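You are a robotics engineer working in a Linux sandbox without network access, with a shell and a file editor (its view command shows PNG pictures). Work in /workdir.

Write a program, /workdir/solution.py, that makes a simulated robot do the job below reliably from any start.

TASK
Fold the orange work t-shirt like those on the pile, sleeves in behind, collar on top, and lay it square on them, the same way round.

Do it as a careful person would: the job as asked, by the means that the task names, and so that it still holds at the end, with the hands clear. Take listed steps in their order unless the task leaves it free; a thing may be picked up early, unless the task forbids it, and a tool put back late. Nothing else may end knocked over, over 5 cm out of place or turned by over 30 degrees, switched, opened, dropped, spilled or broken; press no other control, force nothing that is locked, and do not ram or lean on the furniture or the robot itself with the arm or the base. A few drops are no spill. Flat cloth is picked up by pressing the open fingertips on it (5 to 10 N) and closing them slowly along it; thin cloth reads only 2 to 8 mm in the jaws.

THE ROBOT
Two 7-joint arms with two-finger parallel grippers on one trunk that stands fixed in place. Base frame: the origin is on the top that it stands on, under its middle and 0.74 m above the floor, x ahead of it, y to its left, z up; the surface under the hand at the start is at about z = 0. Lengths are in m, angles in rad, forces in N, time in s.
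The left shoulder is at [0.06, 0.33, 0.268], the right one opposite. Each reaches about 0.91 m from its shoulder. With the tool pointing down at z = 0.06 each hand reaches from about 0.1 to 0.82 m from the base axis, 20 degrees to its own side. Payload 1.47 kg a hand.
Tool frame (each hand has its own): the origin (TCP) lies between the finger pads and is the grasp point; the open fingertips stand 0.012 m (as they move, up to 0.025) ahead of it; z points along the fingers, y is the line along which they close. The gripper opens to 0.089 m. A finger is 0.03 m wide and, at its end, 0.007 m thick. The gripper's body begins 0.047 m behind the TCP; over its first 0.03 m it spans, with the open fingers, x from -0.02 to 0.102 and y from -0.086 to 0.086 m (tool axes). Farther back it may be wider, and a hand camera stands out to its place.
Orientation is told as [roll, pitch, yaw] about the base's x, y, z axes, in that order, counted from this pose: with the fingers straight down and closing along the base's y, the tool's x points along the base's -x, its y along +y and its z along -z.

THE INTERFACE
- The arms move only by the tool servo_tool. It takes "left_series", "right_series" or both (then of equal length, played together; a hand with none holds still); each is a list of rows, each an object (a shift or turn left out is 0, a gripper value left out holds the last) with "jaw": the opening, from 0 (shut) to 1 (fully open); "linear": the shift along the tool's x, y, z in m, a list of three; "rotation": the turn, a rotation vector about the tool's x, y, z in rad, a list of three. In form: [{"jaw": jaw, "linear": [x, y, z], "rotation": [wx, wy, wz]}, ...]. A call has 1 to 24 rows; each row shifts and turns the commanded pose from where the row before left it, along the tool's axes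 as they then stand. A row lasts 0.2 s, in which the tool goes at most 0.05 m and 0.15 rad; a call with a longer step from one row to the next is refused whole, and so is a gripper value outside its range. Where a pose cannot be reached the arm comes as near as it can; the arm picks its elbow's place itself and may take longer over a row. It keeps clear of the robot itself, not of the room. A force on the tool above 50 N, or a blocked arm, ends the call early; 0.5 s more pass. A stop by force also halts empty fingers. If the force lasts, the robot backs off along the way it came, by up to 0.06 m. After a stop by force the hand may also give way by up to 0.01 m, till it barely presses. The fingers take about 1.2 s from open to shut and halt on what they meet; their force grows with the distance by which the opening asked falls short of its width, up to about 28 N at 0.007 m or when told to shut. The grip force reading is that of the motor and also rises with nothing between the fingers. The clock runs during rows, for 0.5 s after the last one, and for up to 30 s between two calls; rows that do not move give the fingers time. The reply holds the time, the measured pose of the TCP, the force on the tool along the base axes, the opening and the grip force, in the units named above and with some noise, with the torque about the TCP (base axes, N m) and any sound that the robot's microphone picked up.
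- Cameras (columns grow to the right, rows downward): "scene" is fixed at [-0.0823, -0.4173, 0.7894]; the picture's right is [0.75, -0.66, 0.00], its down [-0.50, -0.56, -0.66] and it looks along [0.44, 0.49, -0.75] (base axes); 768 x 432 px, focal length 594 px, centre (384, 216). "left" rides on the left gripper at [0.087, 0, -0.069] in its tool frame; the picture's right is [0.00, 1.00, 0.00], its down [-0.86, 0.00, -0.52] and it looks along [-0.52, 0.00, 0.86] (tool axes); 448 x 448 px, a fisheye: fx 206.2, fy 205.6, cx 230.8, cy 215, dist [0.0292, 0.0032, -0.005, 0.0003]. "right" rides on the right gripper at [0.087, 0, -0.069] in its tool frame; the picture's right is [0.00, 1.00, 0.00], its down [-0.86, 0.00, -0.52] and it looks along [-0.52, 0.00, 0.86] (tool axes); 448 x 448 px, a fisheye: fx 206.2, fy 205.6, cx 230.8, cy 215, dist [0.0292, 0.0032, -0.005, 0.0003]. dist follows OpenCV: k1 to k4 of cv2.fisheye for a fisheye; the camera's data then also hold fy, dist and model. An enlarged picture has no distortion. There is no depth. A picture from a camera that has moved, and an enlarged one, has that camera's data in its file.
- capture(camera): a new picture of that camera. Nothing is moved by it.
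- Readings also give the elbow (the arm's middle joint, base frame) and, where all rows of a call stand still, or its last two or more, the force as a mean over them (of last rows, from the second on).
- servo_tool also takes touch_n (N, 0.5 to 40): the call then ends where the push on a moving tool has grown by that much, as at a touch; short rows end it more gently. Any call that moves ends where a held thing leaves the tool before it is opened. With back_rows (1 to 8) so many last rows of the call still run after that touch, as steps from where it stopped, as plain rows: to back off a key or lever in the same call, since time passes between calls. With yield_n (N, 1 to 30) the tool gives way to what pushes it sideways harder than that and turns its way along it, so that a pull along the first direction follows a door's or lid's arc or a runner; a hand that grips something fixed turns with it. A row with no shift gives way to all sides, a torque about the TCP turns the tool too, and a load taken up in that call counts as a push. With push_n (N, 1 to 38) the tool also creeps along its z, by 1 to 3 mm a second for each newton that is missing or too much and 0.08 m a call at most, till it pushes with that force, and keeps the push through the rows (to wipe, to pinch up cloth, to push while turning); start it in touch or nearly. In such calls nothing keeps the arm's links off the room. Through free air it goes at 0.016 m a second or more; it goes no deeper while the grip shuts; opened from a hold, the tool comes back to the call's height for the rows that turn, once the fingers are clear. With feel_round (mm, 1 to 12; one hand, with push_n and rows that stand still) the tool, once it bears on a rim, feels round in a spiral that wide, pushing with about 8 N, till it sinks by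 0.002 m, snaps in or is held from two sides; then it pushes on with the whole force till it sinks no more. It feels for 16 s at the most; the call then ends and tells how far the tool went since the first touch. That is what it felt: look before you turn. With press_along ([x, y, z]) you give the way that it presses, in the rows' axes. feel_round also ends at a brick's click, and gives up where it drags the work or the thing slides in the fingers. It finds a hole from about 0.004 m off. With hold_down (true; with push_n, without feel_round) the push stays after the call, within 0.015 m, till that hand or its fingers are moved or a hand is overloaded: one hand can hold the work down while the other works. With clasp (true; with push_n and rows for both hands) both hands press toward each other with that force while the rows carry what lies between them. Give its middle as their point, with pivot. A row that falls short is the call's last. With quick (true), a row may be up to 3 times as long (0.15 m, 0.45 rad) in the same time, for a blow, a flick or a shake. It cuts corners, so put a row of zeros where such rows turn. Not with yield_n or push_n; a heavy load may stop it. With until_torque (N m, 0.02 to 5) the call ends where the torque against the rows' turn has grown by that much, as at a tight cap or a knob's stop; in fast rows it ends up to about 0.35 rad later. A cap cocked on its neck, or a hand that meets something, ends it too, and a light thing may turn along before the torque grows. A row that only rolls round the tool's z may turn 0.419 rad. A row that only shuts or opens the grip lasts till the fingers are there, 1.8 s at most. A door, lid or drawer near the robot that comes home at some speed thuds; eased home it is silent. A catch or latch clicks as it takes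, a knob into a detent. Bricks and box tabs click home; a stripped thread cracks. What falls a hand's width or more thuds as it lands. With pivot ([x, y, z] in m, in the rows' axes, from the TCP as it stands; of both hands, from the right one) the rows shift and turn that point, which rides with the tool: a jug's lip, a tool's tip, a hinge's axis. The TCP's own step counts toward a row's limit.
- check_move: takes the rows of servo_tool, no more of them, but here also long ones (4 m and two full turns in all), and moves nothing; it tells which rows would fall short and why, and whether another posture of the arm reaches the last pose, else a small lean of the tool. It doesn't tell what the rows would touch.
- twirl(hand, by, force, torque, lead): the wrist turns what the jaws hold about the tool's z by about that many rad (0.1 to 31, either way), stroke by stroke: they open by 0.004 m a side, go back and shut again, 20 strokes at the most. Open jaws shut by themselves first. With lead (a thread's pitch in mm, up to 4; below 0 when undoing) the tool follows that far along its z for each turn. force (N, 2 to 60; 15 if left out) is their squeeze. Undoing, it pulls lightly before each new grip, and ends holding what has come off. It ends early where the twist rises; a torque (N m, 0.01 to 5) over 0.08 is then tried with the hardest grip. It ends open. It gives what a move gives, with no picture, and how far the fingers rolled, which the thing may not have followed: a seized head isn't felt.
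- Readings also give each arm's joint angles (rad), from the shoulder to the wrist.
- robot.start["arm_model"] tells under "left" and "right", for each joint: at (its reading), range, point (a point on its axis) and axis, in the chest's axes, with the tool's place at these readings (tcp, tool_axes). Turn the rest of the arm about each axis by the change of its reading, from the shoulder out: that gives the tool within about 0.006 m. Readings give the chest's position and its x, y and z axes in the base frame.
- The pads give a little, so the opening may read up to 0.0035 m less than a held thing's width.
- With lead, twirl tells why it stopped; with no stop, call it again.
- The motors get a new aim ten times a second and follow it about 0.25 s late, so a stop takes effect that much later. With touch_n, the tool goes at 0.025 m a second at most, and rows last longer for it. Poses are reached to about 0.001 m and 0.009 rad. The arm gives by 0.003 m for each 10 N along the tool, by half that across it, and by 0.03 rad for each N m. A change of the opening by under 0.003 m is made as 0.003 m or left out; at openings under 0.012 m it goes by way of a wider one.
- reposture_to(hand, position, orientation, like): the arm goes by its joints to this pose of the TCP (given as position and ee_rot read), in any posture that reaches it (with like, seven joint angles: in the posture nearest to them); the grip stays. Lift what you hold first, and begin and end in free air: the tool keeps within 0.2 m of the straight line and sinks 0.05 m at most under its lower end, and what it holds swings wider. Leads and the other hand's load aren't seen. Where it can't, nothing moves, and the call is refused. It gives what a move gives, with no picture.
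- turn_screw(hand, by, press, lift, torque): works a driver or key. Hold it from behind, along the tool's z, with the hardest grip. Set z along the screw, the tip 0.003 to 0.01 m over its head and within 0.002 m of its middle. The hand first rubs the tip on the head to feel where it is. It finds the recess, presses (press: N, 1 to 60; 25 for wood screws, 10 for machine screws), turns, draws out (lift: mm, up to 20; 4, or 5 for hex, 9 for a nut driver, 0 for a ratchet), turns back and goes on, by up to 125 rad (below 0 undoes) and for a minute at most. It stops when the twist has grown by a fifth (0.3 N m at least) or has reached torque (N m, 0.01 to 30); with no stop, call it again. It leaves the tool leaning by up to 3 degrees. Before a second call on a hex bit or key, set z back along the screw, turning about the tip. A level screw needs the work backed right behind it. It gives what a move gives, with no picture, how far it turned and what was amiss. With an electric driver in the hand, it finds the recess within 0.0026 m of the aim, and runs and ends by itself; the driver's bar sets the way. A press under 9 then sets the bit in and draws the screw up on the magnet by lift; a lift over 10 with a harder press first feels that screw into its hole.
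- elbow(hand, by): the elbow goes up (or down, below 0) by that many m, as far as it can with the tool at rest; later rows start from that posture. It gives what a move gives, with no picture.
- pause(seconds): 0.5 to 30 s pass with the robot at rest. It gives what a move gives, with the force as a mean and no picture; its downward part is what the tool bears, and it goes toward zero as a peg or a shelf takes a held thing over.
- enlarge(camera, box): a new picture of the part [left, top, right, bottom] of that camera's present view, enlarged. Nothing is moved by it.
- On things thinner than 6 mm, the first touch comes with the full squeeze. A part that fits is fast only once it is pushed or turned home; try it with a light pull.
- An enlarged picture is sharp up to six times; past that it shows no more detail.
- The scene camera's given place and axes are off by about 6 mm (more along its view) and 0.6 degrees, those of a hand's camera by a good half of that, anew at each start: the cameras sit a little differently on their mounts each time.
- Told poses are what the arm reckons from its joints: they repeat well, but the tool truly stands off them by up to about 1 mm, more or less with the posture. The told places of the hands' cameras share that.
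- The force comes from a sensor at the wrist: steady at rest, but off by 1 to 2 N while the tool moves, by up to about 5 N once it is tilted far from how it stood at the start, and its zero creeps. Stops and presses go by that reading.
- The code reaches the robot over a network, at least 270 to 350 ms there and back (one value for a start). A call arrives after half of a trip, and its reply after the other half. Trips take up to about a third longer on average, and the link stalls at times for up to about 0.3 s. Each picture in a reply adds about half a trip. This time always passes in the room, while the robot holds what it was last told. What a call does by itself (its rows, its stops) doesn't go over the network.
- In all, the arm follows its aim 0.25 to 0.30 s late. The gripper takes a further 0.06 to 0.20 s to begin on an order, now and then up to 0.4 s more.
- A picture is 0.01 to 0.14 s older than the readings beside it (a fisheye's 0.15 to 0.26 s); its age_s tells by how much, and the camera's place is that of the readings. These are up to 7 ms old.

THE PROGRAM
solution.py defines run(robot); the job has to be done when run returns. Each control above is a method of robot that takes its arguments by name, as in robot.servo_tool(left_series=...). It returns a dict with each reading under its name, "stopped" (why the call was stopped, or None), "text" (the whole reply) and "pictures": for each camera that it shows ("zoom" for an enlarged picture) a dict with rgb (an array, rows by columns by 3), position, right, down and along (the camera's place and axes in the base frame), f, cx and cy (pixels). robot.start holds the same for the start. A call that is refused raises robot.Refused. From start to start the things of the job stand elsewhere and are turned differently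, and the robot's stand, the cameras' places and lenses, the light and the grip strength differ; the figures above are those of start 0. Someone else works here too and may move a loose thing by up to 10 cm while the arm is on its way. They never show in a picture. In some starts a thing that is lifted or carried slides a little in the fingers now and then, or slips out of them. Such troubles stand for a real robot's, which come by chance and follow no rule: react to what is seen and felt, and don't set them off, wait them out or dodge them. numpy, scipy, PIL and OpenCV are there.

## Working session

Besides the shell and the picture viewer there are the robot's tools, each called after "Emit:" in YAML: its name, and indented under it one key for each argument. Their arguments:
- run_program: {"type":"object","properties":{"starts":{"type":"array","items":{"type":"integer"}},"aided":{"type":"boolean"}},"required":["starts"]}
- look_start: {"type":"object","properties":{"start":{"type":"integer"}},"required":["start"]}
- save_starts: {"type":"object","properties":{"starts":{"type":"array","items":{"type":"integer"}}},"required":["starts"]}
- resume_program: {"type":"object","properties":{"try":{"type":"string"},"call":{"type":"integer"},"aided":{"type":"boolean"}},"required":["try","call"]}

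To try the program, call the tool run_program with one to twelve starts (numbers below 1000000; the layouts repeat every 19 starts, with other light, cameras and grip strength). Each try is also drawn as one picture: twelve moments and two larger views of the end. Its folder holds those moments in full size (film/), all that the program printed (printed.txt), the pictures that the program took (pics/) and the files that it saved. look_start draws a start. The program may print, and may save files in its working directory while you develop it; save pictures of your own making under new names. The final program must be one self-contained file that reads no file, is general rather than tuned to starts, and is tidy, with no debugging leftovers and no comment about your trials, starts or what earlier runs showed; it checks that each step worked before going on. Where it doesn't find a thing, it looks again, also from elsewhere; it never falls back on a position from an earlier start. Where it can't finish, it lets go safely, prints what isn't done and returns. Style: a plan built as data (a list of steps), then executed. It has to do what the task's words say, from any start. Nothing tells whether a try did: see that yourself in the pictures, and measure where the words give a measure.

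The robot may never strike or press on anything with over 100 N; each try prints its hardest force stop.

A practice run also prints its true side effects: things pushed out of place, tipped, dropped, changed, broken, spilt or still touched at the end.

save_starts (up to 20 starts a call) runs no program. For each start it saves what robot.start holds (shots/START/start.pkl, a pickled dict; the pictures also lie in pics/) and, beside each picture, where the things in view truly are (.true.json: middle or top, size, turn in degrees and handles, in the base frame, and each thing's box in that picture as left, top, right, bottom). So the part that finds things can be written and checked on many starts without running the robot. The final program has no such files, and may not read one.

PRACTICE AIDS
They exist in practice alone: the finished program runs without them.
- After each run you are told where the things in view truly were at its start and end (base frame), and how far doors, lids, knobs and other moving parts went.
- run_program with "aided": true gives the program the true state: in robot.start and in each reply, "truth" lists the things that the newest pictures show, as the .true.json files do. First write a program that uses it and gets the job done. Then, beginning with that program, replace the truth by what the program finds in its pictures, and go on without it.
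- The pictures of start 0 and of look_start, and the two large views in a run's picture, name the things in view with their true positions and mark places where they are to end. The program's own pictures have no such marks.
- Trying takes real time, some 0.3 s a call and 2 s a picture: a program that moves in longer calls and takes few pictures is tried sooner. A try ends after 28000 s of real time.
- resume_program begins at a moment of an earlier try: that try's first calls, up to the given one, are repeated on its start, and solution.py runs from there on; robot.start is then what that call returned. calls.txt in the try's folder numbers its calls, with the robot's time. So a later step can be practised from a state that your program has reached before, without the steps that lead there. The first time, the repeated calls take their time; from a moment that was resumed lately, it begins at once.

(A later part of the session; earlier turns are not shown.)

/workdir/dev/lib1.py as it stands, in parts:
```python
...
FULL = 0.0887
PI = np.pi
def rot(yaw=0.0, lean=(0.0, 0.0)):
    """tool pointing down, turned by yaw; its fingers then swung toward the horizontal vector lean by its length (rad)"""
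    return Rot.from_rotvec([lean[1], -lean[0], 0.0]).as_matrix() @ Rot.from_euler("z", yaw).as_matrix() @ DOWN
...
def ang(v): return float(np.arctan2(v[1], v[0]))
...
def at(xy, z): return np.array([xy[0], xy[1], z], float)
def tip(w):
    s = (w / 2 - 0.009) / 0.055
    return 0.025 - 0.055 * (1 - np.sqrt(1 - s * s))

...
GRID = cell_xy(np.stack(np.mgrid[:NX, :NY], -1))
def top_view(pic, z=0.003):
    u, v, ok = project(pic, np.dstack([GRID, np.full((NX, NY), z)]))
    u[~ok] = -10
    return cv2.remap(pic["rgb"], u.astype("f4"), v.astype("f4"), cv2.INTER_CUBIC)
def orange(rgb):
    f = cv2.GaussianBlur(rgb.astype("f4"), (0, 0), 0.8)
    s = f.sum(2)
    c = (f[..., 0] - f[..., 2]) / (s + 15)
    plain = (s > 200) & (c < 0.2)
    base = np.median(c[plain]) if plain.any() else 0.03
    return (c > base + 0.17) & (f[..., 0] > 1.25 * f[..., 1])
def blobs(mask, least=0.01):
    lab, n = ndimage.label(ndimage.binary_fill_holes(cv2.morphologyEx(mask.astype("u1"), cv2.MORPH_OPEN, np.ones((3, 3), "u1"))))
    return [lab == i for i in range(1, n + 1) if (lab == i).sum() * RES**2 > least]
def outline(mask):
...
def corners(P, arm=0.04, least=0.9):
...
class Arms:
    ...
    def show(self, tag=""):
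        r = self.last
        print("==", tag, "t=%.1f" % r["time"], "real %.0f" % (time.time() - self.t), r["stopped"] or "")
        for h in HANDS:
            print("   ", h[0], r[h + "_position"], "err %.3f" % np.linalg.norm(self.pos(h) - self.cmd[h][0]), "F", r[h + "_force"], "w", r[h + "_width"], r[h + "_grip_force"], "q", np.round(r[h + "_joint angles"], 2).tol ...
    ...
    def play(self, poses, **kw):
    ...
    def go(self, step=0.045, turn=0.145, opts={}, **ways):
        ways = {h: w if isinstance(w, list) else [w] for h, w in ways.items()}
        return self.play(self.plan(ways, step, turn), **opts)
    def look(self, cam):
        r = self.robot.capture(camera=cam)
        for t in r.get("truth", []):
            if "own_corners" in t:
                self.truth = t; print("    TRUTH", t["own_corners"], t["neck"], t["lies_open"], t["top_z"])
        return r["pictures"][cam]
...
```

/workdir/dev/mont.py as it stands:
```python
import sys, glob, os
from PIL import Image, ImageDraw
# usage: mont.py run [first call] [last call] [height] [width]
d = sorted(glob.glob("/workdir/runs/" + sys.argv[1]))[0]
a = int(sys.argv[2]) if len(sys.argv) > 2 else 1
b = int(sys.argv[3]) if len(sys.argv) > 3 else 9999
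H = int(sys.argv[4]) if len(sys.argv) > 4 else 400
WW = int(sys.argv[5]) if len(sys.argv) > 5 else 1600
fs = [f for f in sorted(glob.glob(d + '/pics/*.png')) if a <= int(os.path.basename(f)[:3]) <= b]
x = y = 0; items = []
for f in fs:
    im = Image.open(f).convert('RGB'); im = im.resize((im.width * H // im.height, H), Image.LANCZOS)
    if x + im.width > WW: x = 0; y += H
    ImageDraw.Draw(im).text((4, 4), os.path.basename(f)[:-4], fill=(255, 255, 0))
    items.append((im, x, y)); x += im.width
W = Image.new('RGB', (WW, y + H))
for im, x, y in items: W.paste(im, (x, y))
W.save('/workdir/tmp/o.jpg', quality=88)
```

View /workdir/tmp/o.jpg

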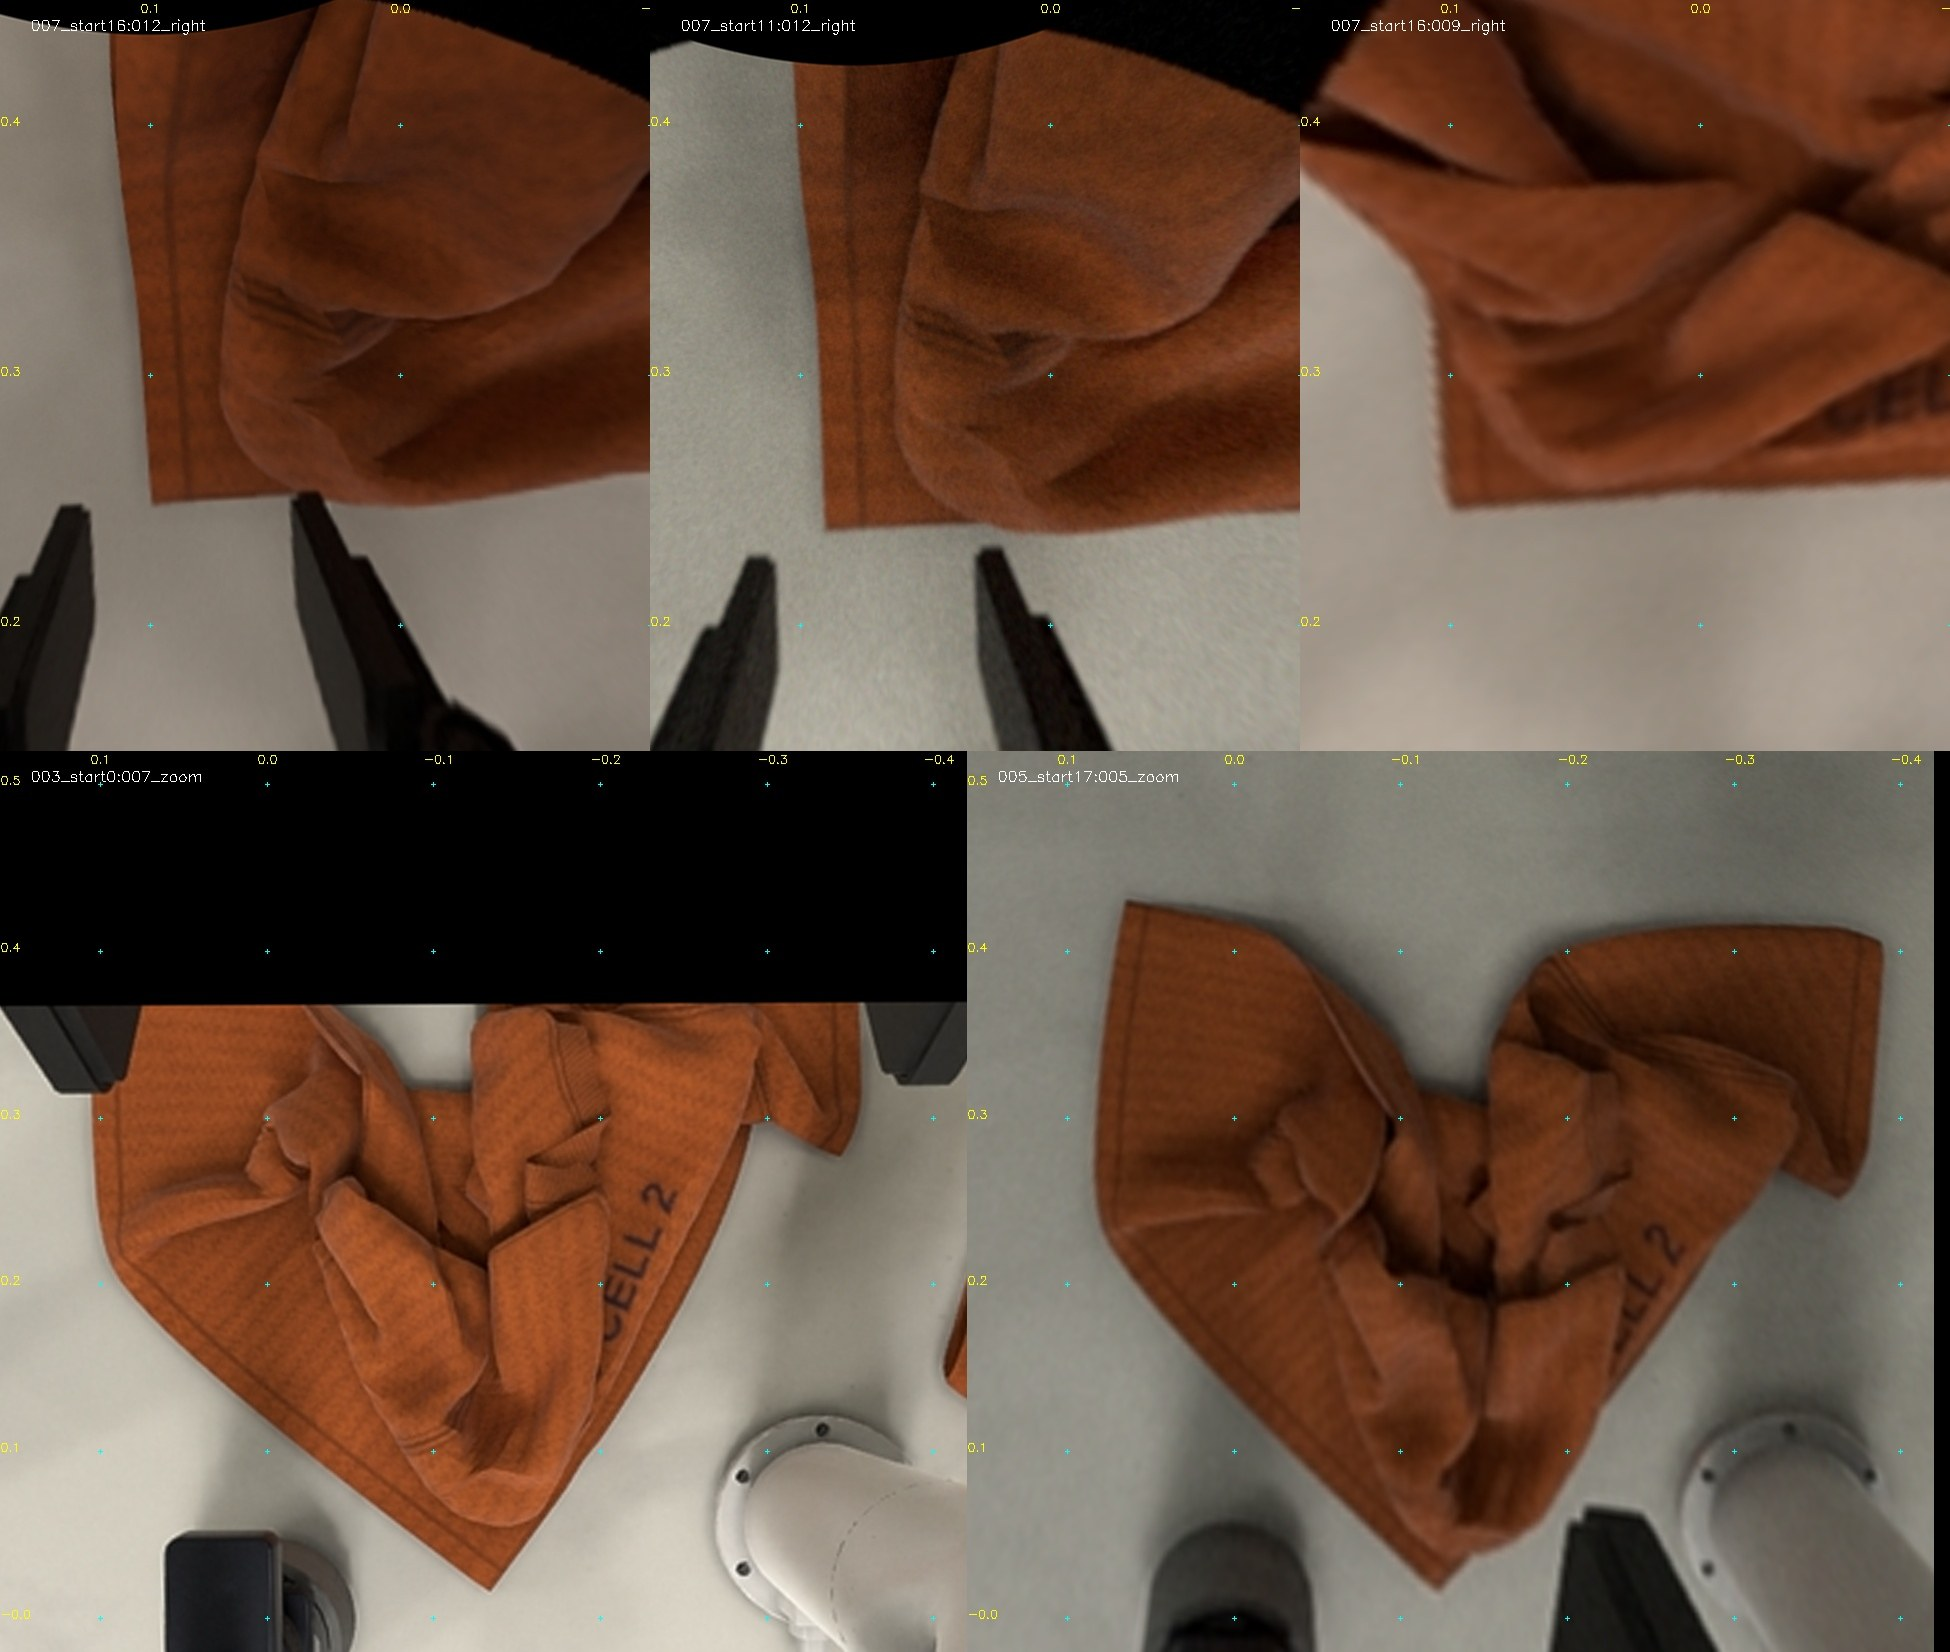

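```bash
cd /workdir; cat >> dev/lib1.py <<'EOF'
    def nip(self, spots, gap=0.04, floor=0.0, lift=0.03, slow=False):
        """one call: down, shut, up"""
        poses = {}
        for h, xy in spots.items():
            R = self.cmd[h][1]; z = floor + tip(gap)
            top = max(self.cmd[h][0][2] - z, 0.012)
            ps = [(at(xy, z + dz), R, gap) for dz in (0.5 * (top + 0.008), 0.008, 0.003, 0.0)]
            if slow: ps += [(at(xy, z), R, gap * k) for k in (0.7, 0.4)]
            ps += [(at(xy, z), R, 0.0), (at(xy, z + 0.002), R, 0.0), (at(xy, z + 0.012), R, 0.0), (at(xy, z + lift), R, 0.0)]
            poses[h] = ps
        self.play(poses); self.show("nipped")
def near_yaw(y, centre):
    return centre + (y - centre + PI / 2) % PI - PI / 2
def shirt_outline(pic, z=0.003):
    bs = blobs(orange(top_view(pic, z)))
    return outline(max(bs, key=lambda b: GRID[b][:, 1].max()))
def corner_near(pic, p):
    return min(corners(shirt_outline(pic)), key=lambda c: np.linalg.norm(c["p"] - np.asarray(p)[:2]))
def survey(A):
    s = 1 if A.last["right_joint angles"][6] > 0 else -1
    A.go(left=[((0.40, 0.0, 0.38), rot(1.5)), ((0.40, 0.0, 0.42), rot(3.0))],
         right=[((0.38, -0.5, 0.38), rot(s * 1.5)), ((0.38, -0.55, 0.38), rot(PI))])
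EOF
cat > dev/e3.py <<'EOF'
def run(robot):
    A = Arms(robot)
    var = {0.3906: 0, 0.4629: 1, 0.4623: 2, 0.4596: 3}.get(robot.start["left_position"][0], 0)
    print("variant", var)
    survey(A)
    pic = A.look("left")
    a = corner_near(pic, A.truth["own_corners"][0]); s = corner_near(pic, A.truth["own_corners"][2])
    s = corner_near(A.look("right"), s["p"]); print(s)
    gs = s["p"] + 0.025 * s["back"] + 0.015 * s["fwd"]
    ys = (ang(s["back"])) % (2 * PI)
    if var in (1, 3):
        g = a["p"] + 0.02 * a["back"] + 0.015 * a["fwd"]
        yaw = ang(a["fwd"]) % (2 * PI)
        A.go(left=[(at(g, 0.12), rot(yaw), 0.04), (at(g, 0.045),)], right=[((0.36, -0.3, 0.36), rot(PI + 0.6))])
        A.nip({"left": g})
        A.go(step=0.04, left=[((0.52, 0.06, 0.15), rot(yaw + 0.2)), ((0.53, 0.05, 0.30), rot(3.5)), ((0.56, 0.2, 0.08), rot(3.6)), (None, None, 0.04), ((0.52, 0.2, 0.2),), ((0.36, 0.15, 0.3), rot(PI))]); A.show("pulled")
        pic = A.look("right"); s = corner_near(pic, A.truth["own_corners"][2]); print(s)
        gs = s["p"] + 0.025 * s["back"] + 0.015 * s["fwd"]; ys = (ang(s["back"])) % (2 * PI)
        A.go(right=[(at(gs, 0.12), rot(ys), 0.04), (at(gs, 0.045),)])
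        A.nip({"right": gs})
    else:
        A.go(right=[(at(gs, 0.12), rot(ys), 0.04), (at(gs, 0.045),)], left=[((0.3, 0.08, 0.36), rot(2.6))])
        A.nip({"right": gs}, slow=var == 2)
        A.go(step=0.04, right=[((0.5, -0.3, 0.2), rot(ys - 0.4)), ((0.53, -0.25, 0.42), rot(2.3))]); A.show("pulled")
    pic = A.look("left"); A.look("scene")
    b = corner_near(pic, A.truth["own_corners"][1]); print(b)
    g = b["p"] + 0.015 * b["back"] + 0.015 * b["fwd"]
    yaw = (ang(b["fwd"]) + PI) % (2 * PI)
    A.go(left=[(at(g + [0.02, 0.02], 0.2), rot(yaw), 0.04), (at(g, 0.09),)]); A.show("over B")
    b = corner_near(A.look("left"), b["p"]); print(b)
    g = b["p"] + 0.015 * b["back"] + 0.015 * b["fwd"]
    A.nip({"left": g}, slow=var == 2)
    R = lambda l: rot(PI / 2, (l, 0))
    A.go(left=[((0.27, 0.15, 0.25), rot(2.0)), ((0.36, 0.3, 0.5), R(0.3)), ((0.36, 0.33, 0.72), R(0.9))],
         right=[((0.45, -0.22, 0.42), rot(1.9)), ((0.36, -0.18, 0.6), R(0.5)), ((0.36, -0.18, 0.80), R(1.0))])
    A.show("hung"); A.look("scene")
    for y in (-0.2, -0.22):
        A.go(right=[((0.36, y, 0.80),)]); A.show("stretch")
        A.look("scene")
        if A.last["right_force"][1] - A.last["left_force"][1] > 6: break
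    A.look("left"); A.look("right")
    A.go(left=[((0.24, 0.36, 0.68), R(0.6)), ((0.22, 0.37, 0.62), R(0.3)), ((0.56, 0.39, 0.16), R(0.0))],
         right=[((0.16, -0.16, 0.76), R(0.8)), ((0.15, -0.15, 0.70), R(0.6)), ((0.56, -0.13, 0.24), R(0.0))])
    A.show("laid"); A.look("scene"); A.look("left"); A.look("right")
    A.go(step=0.03, left=[((0.58, 0.39, 0.11),), ((0.54, 0.39, 0.07),), ((0.49, 0.39, 0.035),)],
         right=[((0.58, -0.13, 0.19),), ((0.49, -0.13, 0.12),), ((0.40, -0.13, 0.035),)])
    A.show("down"); A.look("scene"); A.look("left"); A.look("right")
    A.go(left=[(None, None, 0.04), (at(A.cmd["left"][0], 0.15),), ((0.42, 0.3, 0.42), rot(PI), FULL)], right=[(None, None, 0.04), (at(A.cmd["right"][0], 0.15),), ((0.42, -0.08, 0.42), rot(PI), FULL)])
    A.show("end"); A.look("scene"); A.look("left"); A.look("right")
EOF
cat dev/lib1.py dev/e3.py > solution.py
```

```text
(no output)
```

Emit:
run_program:
  starts: [16,11,0,17]
  aided: true

```text
start 16: the program ran to its end; ended at 55 s after 31 calls; force stops 0; side effects: none; picture: runs/008_start16/film.png
truly, at the start (base frame, m): orange work t-shirt middle [0.246, -0.125, 0.017], its own corners (two of the hem, then the upper outer ends) [[0.438, 0.095, 0.002], [0.021, -0.096, 0.002], [0.423, -0.334, 0.002], [0.263, -0.047, 0.07]], the middle of its top edge [0.282, -0.175, 0.04], 35% lying open; folded orange t-shirt middle [0.312, -0.628, 0.029], turned -82.0 degrees; folded orange t-shirt middle [0.314, -0.616, 0.009], turned -85.0 degrees
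truly, at the end (base frame, m): orange work t-shirt middle [0.395, 0.062, 0.011], its own corners (two of the hem, then the upper outer ends) [[0.322, 0.399, 0.002], [0.478, 0.402, 0.008], [0.403, -0.144, 0.019], [0.113, -0.075, 0.002]], the middle of its top edge [0.423, -0.18, 0.005], 54% lying open
-0.44, -0.51, 0.37, 1.08, 0.19, 1.53, 1.65]
    TRUTH [[0.365, 0.331, 0.247], [0.38, 0.348, 0.702], [0.381, -0.232, 0.786], [0.413, -0.11, 0.111]] [0.402, -0.249, 0.425] 0.09 0.795
    TRUTH [[0.363, 0.332, 0.248], [0.38, 0.348, 0.702], [0.381, -0.232, 0.786], [0.415, -0.121, 0.111]] [0.415, -0.248, 0.426] 0.09 0.795
    TRUTH [[0.364, 0.332, 0.248], [0.38, 0.348, 0.702], [0.381, -0.232, 0.786], [0.401, -0.116, 0.111]] [0.418, -0.244, 0.426] 0.09 0.795
== laid t=41.7 real 456 
    l [0.5595, 0.3891, 0.1586] err 0.002 F [-0.1, -0.5, -0.3] w 0.0036 27.5 q [0.89, 0.37, -1.09, 2.01, 0.4, 1.0, -1.97]
    r [0.5597, -0.1298, 0.2395] err 0.001 F [0.0, -0.4, -0.3] w 0.0036 28.3 q [-0.5, 0.38, 1.03, 1.72, -0.35, 1.23, 2.19]
    TRUTH [[0.322, 0.399, 0.002], [0.559, 0.407, 0.133], [0.56, -0.143, 0.215], [0.113, -0.075, 0.002]] [0.424, -0.181, 0.006] 0.56 0.228
    TRUTH [[0.322, 0.399, 0.002], [0.559, 0.407, 0.133], [0.56, -0.143, 0.215], [0.113, -0.075, 0.002]] [0.424, -0.181, 0.006] 0.56 0.229
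    TRUTH [[0.322, 0.399, 0.002], [0.559, 0.407, 0.133], [0.559, -0.143, 0.215], [0.113, -0.075, 0.002]] [0.424, -0.181, 0.006] 0.56 0.229
== down t=46.5 real 510 
    l [0.4895, 0.3891, 0.0347] err 0.001 F [0.6, -0.9, 1.1] w 0.0036 28.2 q [0.85, 0.43, -0.96, 2.35, 0.62, 0.63, -2.15]
    r [0.3994, -0.1303, 0.0356] err 0.001 F [0.4, -0.2, 1.6] w 0.0036 27.8 q [-0.53, 0.27, 1.01, 2.51, -0.48, 0.53, 2.45]
    TRUTH [[0.322, 0.399, 0.002], [0.489, 0.407, 0.009], [0.399, -0.143, 0.011], [0.113, -0.075, 0.002]] [0.422, -0.181, 0.005] 0.53 0.05
    TRUTH [[0.322, 0.399, 0.002], [0.489, 0.407, 0.009], [0.399, -0.143, 0.011], [0.113, -0.075, 0.002]] [0.422, -0.181, 0.005] 0.53 0.05
    TRUTH [[0.322, 0.399, 0.002], [0.489, 0.407, 0.009], [0.399, -0.143, 0.011], [0.113, -0.075, 0.002]] [0.422, -0.181, 0.005] 0.53 0.05
== end t=52.9 real 565 
    l [0.4199, 0.2993, 0.4187] err 0.001 F [0.0, -0.4, -0.2] w 0.0888 0.0 q [1.72, 0.8, -2.29, 1.78, 0.6, 1.89, -0.54]
    r [0.4196, -0.0808, 0.4198] err 0.001 F [-0.1, -0.1, 0.0] w 0.0888 0.2 q [-0.3, -0.14, 0.81, 1.59, 0.11, 1.65, 0.52]
    TRUTH [[0.322, 0.399, 0.002], [0.478, 0.402, 0.008], [0.403, -0.144, 0.019], [0.113, -0.075, 0.002]] [0.423, -0.18, 0.005] 0.54 0.045
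    TRUTH [[0.322, 0.399, 0.002], [0.478, 0.402, 0.008], [0.403, -0.144, 0.019], [0.113, -0.075, 0.002]] [0.423, -0.18, 0.005] 0.54 0.045
    TRUTH [[0.322, 0.399, 0.002], [0.478, 0.402, 0.008], [0.403, -0.144, 0.019], [0.113, -0.075, 0.002]] [0.423, -0.18, 0.005] 0.54 0.045

start 11: the program ran to its end; ended at 64 s after 35 calls; force stops 0; side effects: none; picture: runs/008_start11/film.png
truly, at the start (base frame, m): orange work t-shirt middle [0.217, -0.156, 0.017], its own corners (two of the hem, then the upper outer ends) [[0.43, 0.044, 0.002], [-0.003, -0.107, 0.002], [0.374, -0.381, 0.002], [0.242, -0.08, 0.07]], the middle of its top edge [0.249, -0.21, 0.04], 35% lying open; folded orange t-shirt middle [0.184, -0.664, 0.029], turned -97.0 degrees; folded orange t-shirt middle [0.188, -0.664, 0.009], turned -100.0 degrees
truly, at the end (base frame, m): orange work t-shirt middle [0.392, 0.058, 0.01], its own corners (two of the hem, then the upper outer ends) [[0.298, 0.391, 0.002], [0.49, 0.408, 0.008], [0.407, -0.156, 0.01], [0.106, -0.062, 0.001]], the middle of its top edge [0.414, -0.16, 0.002], 58% lying open
-0.64, -0.55, 0.38, 1.07, 0.37, 1.56, 1.57]
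    TRUTH [[0.379, 0.348, 0.245], [0.378, 0.347, 0.704], [0.385, -0.245, 0.786], [0.399, -0.088, 0.113]] [0.4, -0.242, 0.422] 0.09 0.792
    TRUTH [[0.378, 0.348, 0.245], [0.378, 0.347, 0.704], [0.385, -0.245, 0.786], [0.404, -0.102, 0.112]] [0.416, -0.235, 0.423] 0.09 0.792
    TRUTH [[0.379, 0.348, 0.245], [0.378, 0.347, 0.704], [0.385, -0.245, 0.786], [0.397, -0.096, 0.112]] [0.416, -0.235, 0.423] 0.09 0.792
== laid t=51.4 real 567 
    l [0.5598, 0.3889, 0.158] err 0.002 F [0.0, -0.1, -0.2] w 0.0024 25.2 q [0.87, 0.36, -1.07, 2.01, 0.38, 0.98, -1.96]
    r [0.5596, -0.1299, 0.2381] err 0.002 F [-0.1, 0.3, -0.4] w 0.0035 25.0 q [-1.72, -0.55, 1.84, 1.71, 0.55, 1.3, 1.58]
    TRUTH [[0.298, 0.391, 0.002], [0.559, 0.407, 0.135], [0.562, -0.155, 0.209], [0.106, -0.062, 0.001]] [0.413, -0.157, 0.002] 0.59 0.226
    TRUTH [[0.298, 0.391, 0.002], [0.559, 0.407, 0.135], [0.562, -0.155, 0.208], [0.106, -0.062, 0.001]] [0.413, -0.157, 0.002] 0.59 0.226
    TRUTH [[0.298, 0.391, 0.002], [0.559, 0.407, 0.135], [0.561, -0.155, 0.208], [0.106, -0.062, 0.001]] [0.413, -0.157, 0.002] 0.59 0.226
== down t=56.1 real 617 
    l [0.489, 0.3901, 0.0337] err 0.002 F [0.1, -0.3, 1.2] w 0.0024 25.0 q [0.81, 0.41, -0.92, 2.35, 0.58, 0.61, -2.12]
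    r [0.3997, -0.13, 0.034] err 0.001 F [0.9, 0.0, 1.5] w 0.0035 25.1 q [-1.31, -0.5, 1.91, 2.47, 0.82, 0.67, 1.51]
    TRUTH [[0.298, 0.391, 0.002], [0.489, 0.407, 0.011], [0.406, -0.155, 0.008], [0.106, -0.062, 0.001]] [0.413, -0.158, 0.002] 0.57 0.041
    TRUTH [[0.298, 0.391, 0.002], [0.489, 0.407, 0.011], [0.406, -0.155, 0.008], [0.106, -0.062, 0.001]] [0.413, -0.158, 0.002] 0.57 0.041
    TRUTH [[0.298, 0.391, 0.002], [0.489, 0.407, 0.011], [0.406, -0.155, 0.008], [0.106, -0.062, 0.001]] [0.413, -0.158, 0.002] 0.57 0.041
== end t=62.1 real 667 
    l [0.4194, 0.2988, 0.4188] err 0.002 F [-0.1, 0.3, -0.4] w 0.0888 0.0 q [0.74, -0.41, -0.48, 1.84, -0.18, 1.67, 0.27]
    r [0.4202, -0.0806, 0.4182] err 0.002 F [-0.4, -0.3, -0.1] w 0.0883 0.0 q [-0.51, -0.18, 0.98, 1.59, 0.15, 1.65, 0.48]
    TRUTH [[0.298, 0.391, 0.002], [0.49, 0.408, 0.008], [0.407, -0.156, 0.01], [0.106, -0.062, 0.001]] [0.414, -0.16, 0.002] 0.58 0.041
    TRUTH [[0.298, 0.391, 0.002], [0.49, 0.408, 0.008], [0.407, -0.156, 0.01], [0.106, -0.062, 0.001]] [0.414, -0.16, 0.002] 0.58 0.041
    TRUTH [[0.298, 0.391, 0.002], [0.49, 0.408, 0.008], [0.407, -0.156, 0.01], [0.106, -0.062, 0.001]] [0.414, -0.16, 0.002] 0.58 0.041

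start 0: the program ran to its end; ended at 70 s after 35 calls; force stops 0; side effects: none; picture: runs/008_start0/film.png
truly, at the start (base frame, m): orange work t-shirt middle [0.244, -0.136, 0.017], its own corners (two of the hem, then the upper outer ends) [[0.412, 0.103, 0.002], [0.017, -0.131, 0.002], [0.442, -0.325, 0.002], [0.253, -0.057, 0.07]], the middle of its top edge [0.286, -0.182, 0.04], 35% lying open
truly, at the end (base frame, m): orange work t-shirt middle [0.397, 0.061, 0.012], its own corners (two of the hem, then the upper outer ends) [[0.334, 0.405, 0.003], [0.498, 0.388, 0.015], [0.402, -0.152, 0.026], [0.104, -0.066, 0.001]], the middle of its top edge [0.425, -0.168, 0.002], 54% lying open
28.7 q [0.24, -0.41, 0.22, 1.07, -0.32, 1.55, 1.9]
    TRUTH [[0.382, 0.344, 0.242], [0.377, 0.338, 0.704], [0.378, -0.246, 0.788], [0.399, -0.094, 0.113]] [0.405, -0.252, 0.426] 0.09 0.794
    TRUTH [[0.383, 0.343, 0.242], [0.377, 0.338, 0.704], [0.378, -0.245, 0.788], [0.399, -0.105, 0.113]] [0.423, -0.24, 0.426] 0.09 0.794
    TRUTH [[0.382, 0.344, 0.242], [0.377, 0.338, 0.704], [0.378, -0.245, 0.788], [0.391, -0.106, 0.112]] [0.415, -0.251, 0.427] 0.09 0.794
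== laid t=57.5 real 580 
    l [0.5598, 0.3888, 0.159] err 0.002 F [-0.7, -0.2, -0.3] w 0.0027 28.4 q [0.91, 0.39, -1.13, 2.01, 0.42, 1.0, -1.99]
    r [0.5597, -0.1294, 0.241] err 0.001 F [0.0, 0.0, -0.2] w 0.0037 28.1 q [0.27, 0.22, 0.13, 1.73, -0.03, 1.19, 1.97]
    TRUTH [[0.334, 0.405, 0.003], [0.56, 0.397, 0.136], [0.56, -0.155, 0.219], [0.104, -0.066, 0.001]] [0.427, -0.168, 0.002] 0.56 0.229
    TRUTH [[0.334, 0.405, 0.003], [0.56, 0.397, 0.136], [0.56, -0.155, 0.219], [0.104, -0.066, 0.001]] [0.427, -0.168, 0.002] 0.56 0.229
    TRUTH [[0.334, 0.405, 0.003], [0.56, 0.397, 0.136], [0.56, -0.155, 0.219], [0.104, -0.066, 0.001]] [0.427, -0.168, 0.002] 0.56 0.229
== down t=62.1 real 636 
    l [0.4901, 0.3891, 0.0344] err 0.001 F [0.1, 0.1, 0.5] w 0.0027 28.0 q [0.86, 0.44, -0.97, 2.34, 0.64, 0.64, -2.17]
    r [0.3997, -0.129, 0.0366] err 0.002 F [1.0, 0.1, 1.5] w 0.0037 28.0 q [0.36, 0.13, 0.17, 2.53, -0.05, 0.47, 2.14]
    TRUTH [[0.334, 0.405, 0.003], [0.489, 0.397, 0.011], [0.399, -0.154, 0.013], [0.104, -0.066, 0.001]] [0.424, -0.167, 0.002] 0.53 0.045
    TRUTH [[0.334, 0.405, 0.003], [0.49, 0.397, 0.011], [0.399, -0.154, 0.013], [0.104, -0.066, 0.001]] [0.424, -0.167, 0.002] 0.53 0.045
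    TRUTH [[0.334, 0.405, 0.003], [0.49, 0.397, 0.011], [0.399, -0.154, 0.013], [0.104, -0.066, 0.001]] [0.424, -0.167, 0.002] 0.53 0.045
== end t=68.1 real 685 
    l [0.4187, 0.3, 0.4188] err 0.002 F [-0.3, 0.5, -0.2] w 0.0887 0.0 q [1.71, 0.81, -2.3, 1.79, 0.61, 1.9, -0.55]
    r [0.4196, -0.0805, 0.4203] err 0.001 F [-0.2, -0.3, 0.2] w 0.0887 0.0 q [0.49, -0.09, 0.11, 1.59, 0.01, 1.64, 0.6]
    TRUTH [[0.334, 0.405, 0.003], [0.498, 0.388, 0.015], [0.402, -0.152, 0.026], [0.104, -0.066, 0.001]] [0.425, -0.168, 0.002] 0.54 0.044
    TRUTH [[0.334, 0.405, 0.003], [0.498, 0.388, 0.015], [0.402, -0.152, 0.026], [0.104, -0.066, 0.001]] [0.425, -0.168, 0.002] 0.54 0.044
    TRUTH [[0.334, 0.405, 0.003], [0.498, 0.388, 0.015], [0.402, -0.152, 0.026], [0.104, -0.066, 0.001]] [0.425, -0.168, 0.002] 0.54 0.044

start 17: the program ran to its end; ended at 55 s after 31 calls; force stops 0; side effects: none; picture: runs/008_start17/film.png
truly, at the start (base frame, m): orange work t-shirt middle [0.234, -0.155, 0.017], its own corners (two of the hem, then the upper outer ends) [[0.426, 0.065, 0.002], [0.009, -0.126, 0.002], [0.411, -0.364, 0.002], [0.251, -0.077, 0.07]], the middle of its top edge [0.27, -0.205, 0.04], 35% lying open; folded orange t-shirt middle [0.27, -0.658, 0.029], turned -67.0 degrees; folded orange t-shirt middle [0.269, -0.66, 0.009], turned -70.0 degrees
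truly, at the end (base frame, m): orange work t-shirt middle [0.396, 0.067, 0.013], its own corners (two of the hem, then the upper outer ends) [[0.325, 0.396, 0.002], [0.483, 0.406, 0.008], [0.405, -0.152, 0.015], [0.12, -0.067, 0.001]], the middle of its top edge [0.405, -0.146, 0.002], 51% lying open
 w 0.0041 28.0 q [-0.58, -0.53, 0.39, 1.05, 0.3, 1.55, 1.6]
    TRUTH [[0.362, 0.329, 0.257], [0.379, 0.352, 0.701], [0.384, -0.245, 0.791], [0.41, -0.09, 0.117]] [0.404, -0.248, 0.424] 0.1 0.793
    TRUTH [[0.361, 0.329, 0.257], [0.379, 0.352, 0.701], [0.384, -0.245, 0.791], [0.413, -0.104, 0.117]] [0.416, -0.238, 0.424] 0.1 0.793
    TRUTH [[0.361, 0.329, 0.257], [0.379, 0.352, 0.701], [0.384, -0.245, 0.791], [0.406, -0.098, 0.117]] [0.414, -0.242, 0.424] 0.09 0.793
== laid t=42.8 real 678 
    l [0.5608, 0.3886, 0.1576] err 0.003 F [0.3, -0.6, -0.3] w 0.0037 27.2 q [0.72, 0.29, -0.9, 2.01, 0.28, 0.96, -1.89]
    r [0.5604, -0.1303, 0.2406] err 0.001 F [-0.1, -0.3, -0.4] w 0.0037 28.0 q [-1.78, -0.48, 1.95, 1.7, 0.46, 1.28, 1.64]
    TRUTH [[0.325, 0.396, 0.002], [0.56, 0.41, 0.133], [0.567, -0.154, 0.216], [0.12, -0.067, 0.001]] [0.416, -0.145, 0.011] 0.52 0.227
    TRUTH [[0.325, 0.396, 0.002], [0.559, 0.41, 0.133], [0.567, -0.154, 0.216], [0.12, -0.067, 0.001]] [0.416, -0.145, 0.011] 0.52 0.227
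    TRUTH [[0.325, 0.396, 0.002], [0.559, 0.41, 0.133], [0.567, -0.154, 0.216], [0.12, -0.067, 0.001]] [0.416, -0.145, 0.011] 0.52 0.227
== down t=47.5 real 721 
    l [0.49, 0.3882, 0.0333] err 0.002 F [0.6, -0.5, 1.0] w 0.0037 27.7 q [0.68, 0.35, -0.79, 2.37, 0.48, 0.57, -2.06]
    r [0.3993, -0.1301, 0.0368] err 0.002 F [0.4, 0.4, 0.6] w 0.0037 27.7 q [-1.38, -0.39, 1.97, 2.49, 0.66, 0.6, 1.62]
    TRUTH [[0.325, 0.396, 0.002], [0.489, 0.41, 0.008], [0.407, -0.154, 0.012], [0.12, -0.067, 0.001]] [0.405, -0.142, 0.001] 0.51 0.05
    TRUTH [[0.325, 0.396, 0.002], [0.489, 0.41, 0.008], [0.407, -0.154, 0.012], [0.12, -0.067, 0.001]] [0.405, -0.142, 0.001] 0.51 0.05
    TRUTH [[0.325, 0.396, 0.002], [0.489, 0.41, 0.008], [0.407, -0.154, 0.012], [0.12, -0.067, 0.001]] [0.405, -0.142, 0.001] 0.51 0.05
== end t=53.6 real 757 
    l [0.4201, 0.2995, 0.4172] err 0.003 F [0.5, -0.7, -0.3] w 0.0887 0.0 q [0.63, -0.39, -0.4, 1.84, -0.15, 1.66, 0.24]
    r [0.4207, -0.08, 0.4212] err 0.001 F [-0.1, 0.2, -0.1] w 0.0887 0.0 q [-0.38, -0.15, 0.89, 1.58, 0.11, 1.65, 0.51]
    TRUTH [[0.325, 0.396, 0.002], [0.483, 0.406, 0.008], [0.405, -0.152, 0.015], [0.12, -0.067, 0.001]] [0.405, -0.146, 0.002] 0.51 0.05
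    TRUTH [[0.325, 0.396, 0.002], [0.483, 0.406, 0.008], [0.405, -0.152, 0.015], [0.12, -0.067, 0.001]] [0.405, -0.146, 0.002] 0.51 0.05
    TRUTH [[0.325, 0.396, 0.002], [0.483, 0.406, 0.008], [0.405, -0.152, 0.015], [0.12, -0.067, 0.001]] [0.405, -0.146, 0.002] 0.51 0.05
```

```bash
cd /workdir; ls runs | tail -4; python3 dev/mont.py "008_start16" 1 999 300 1950
```

```text
008_start0
008_start11
008_start16
008_start17
```

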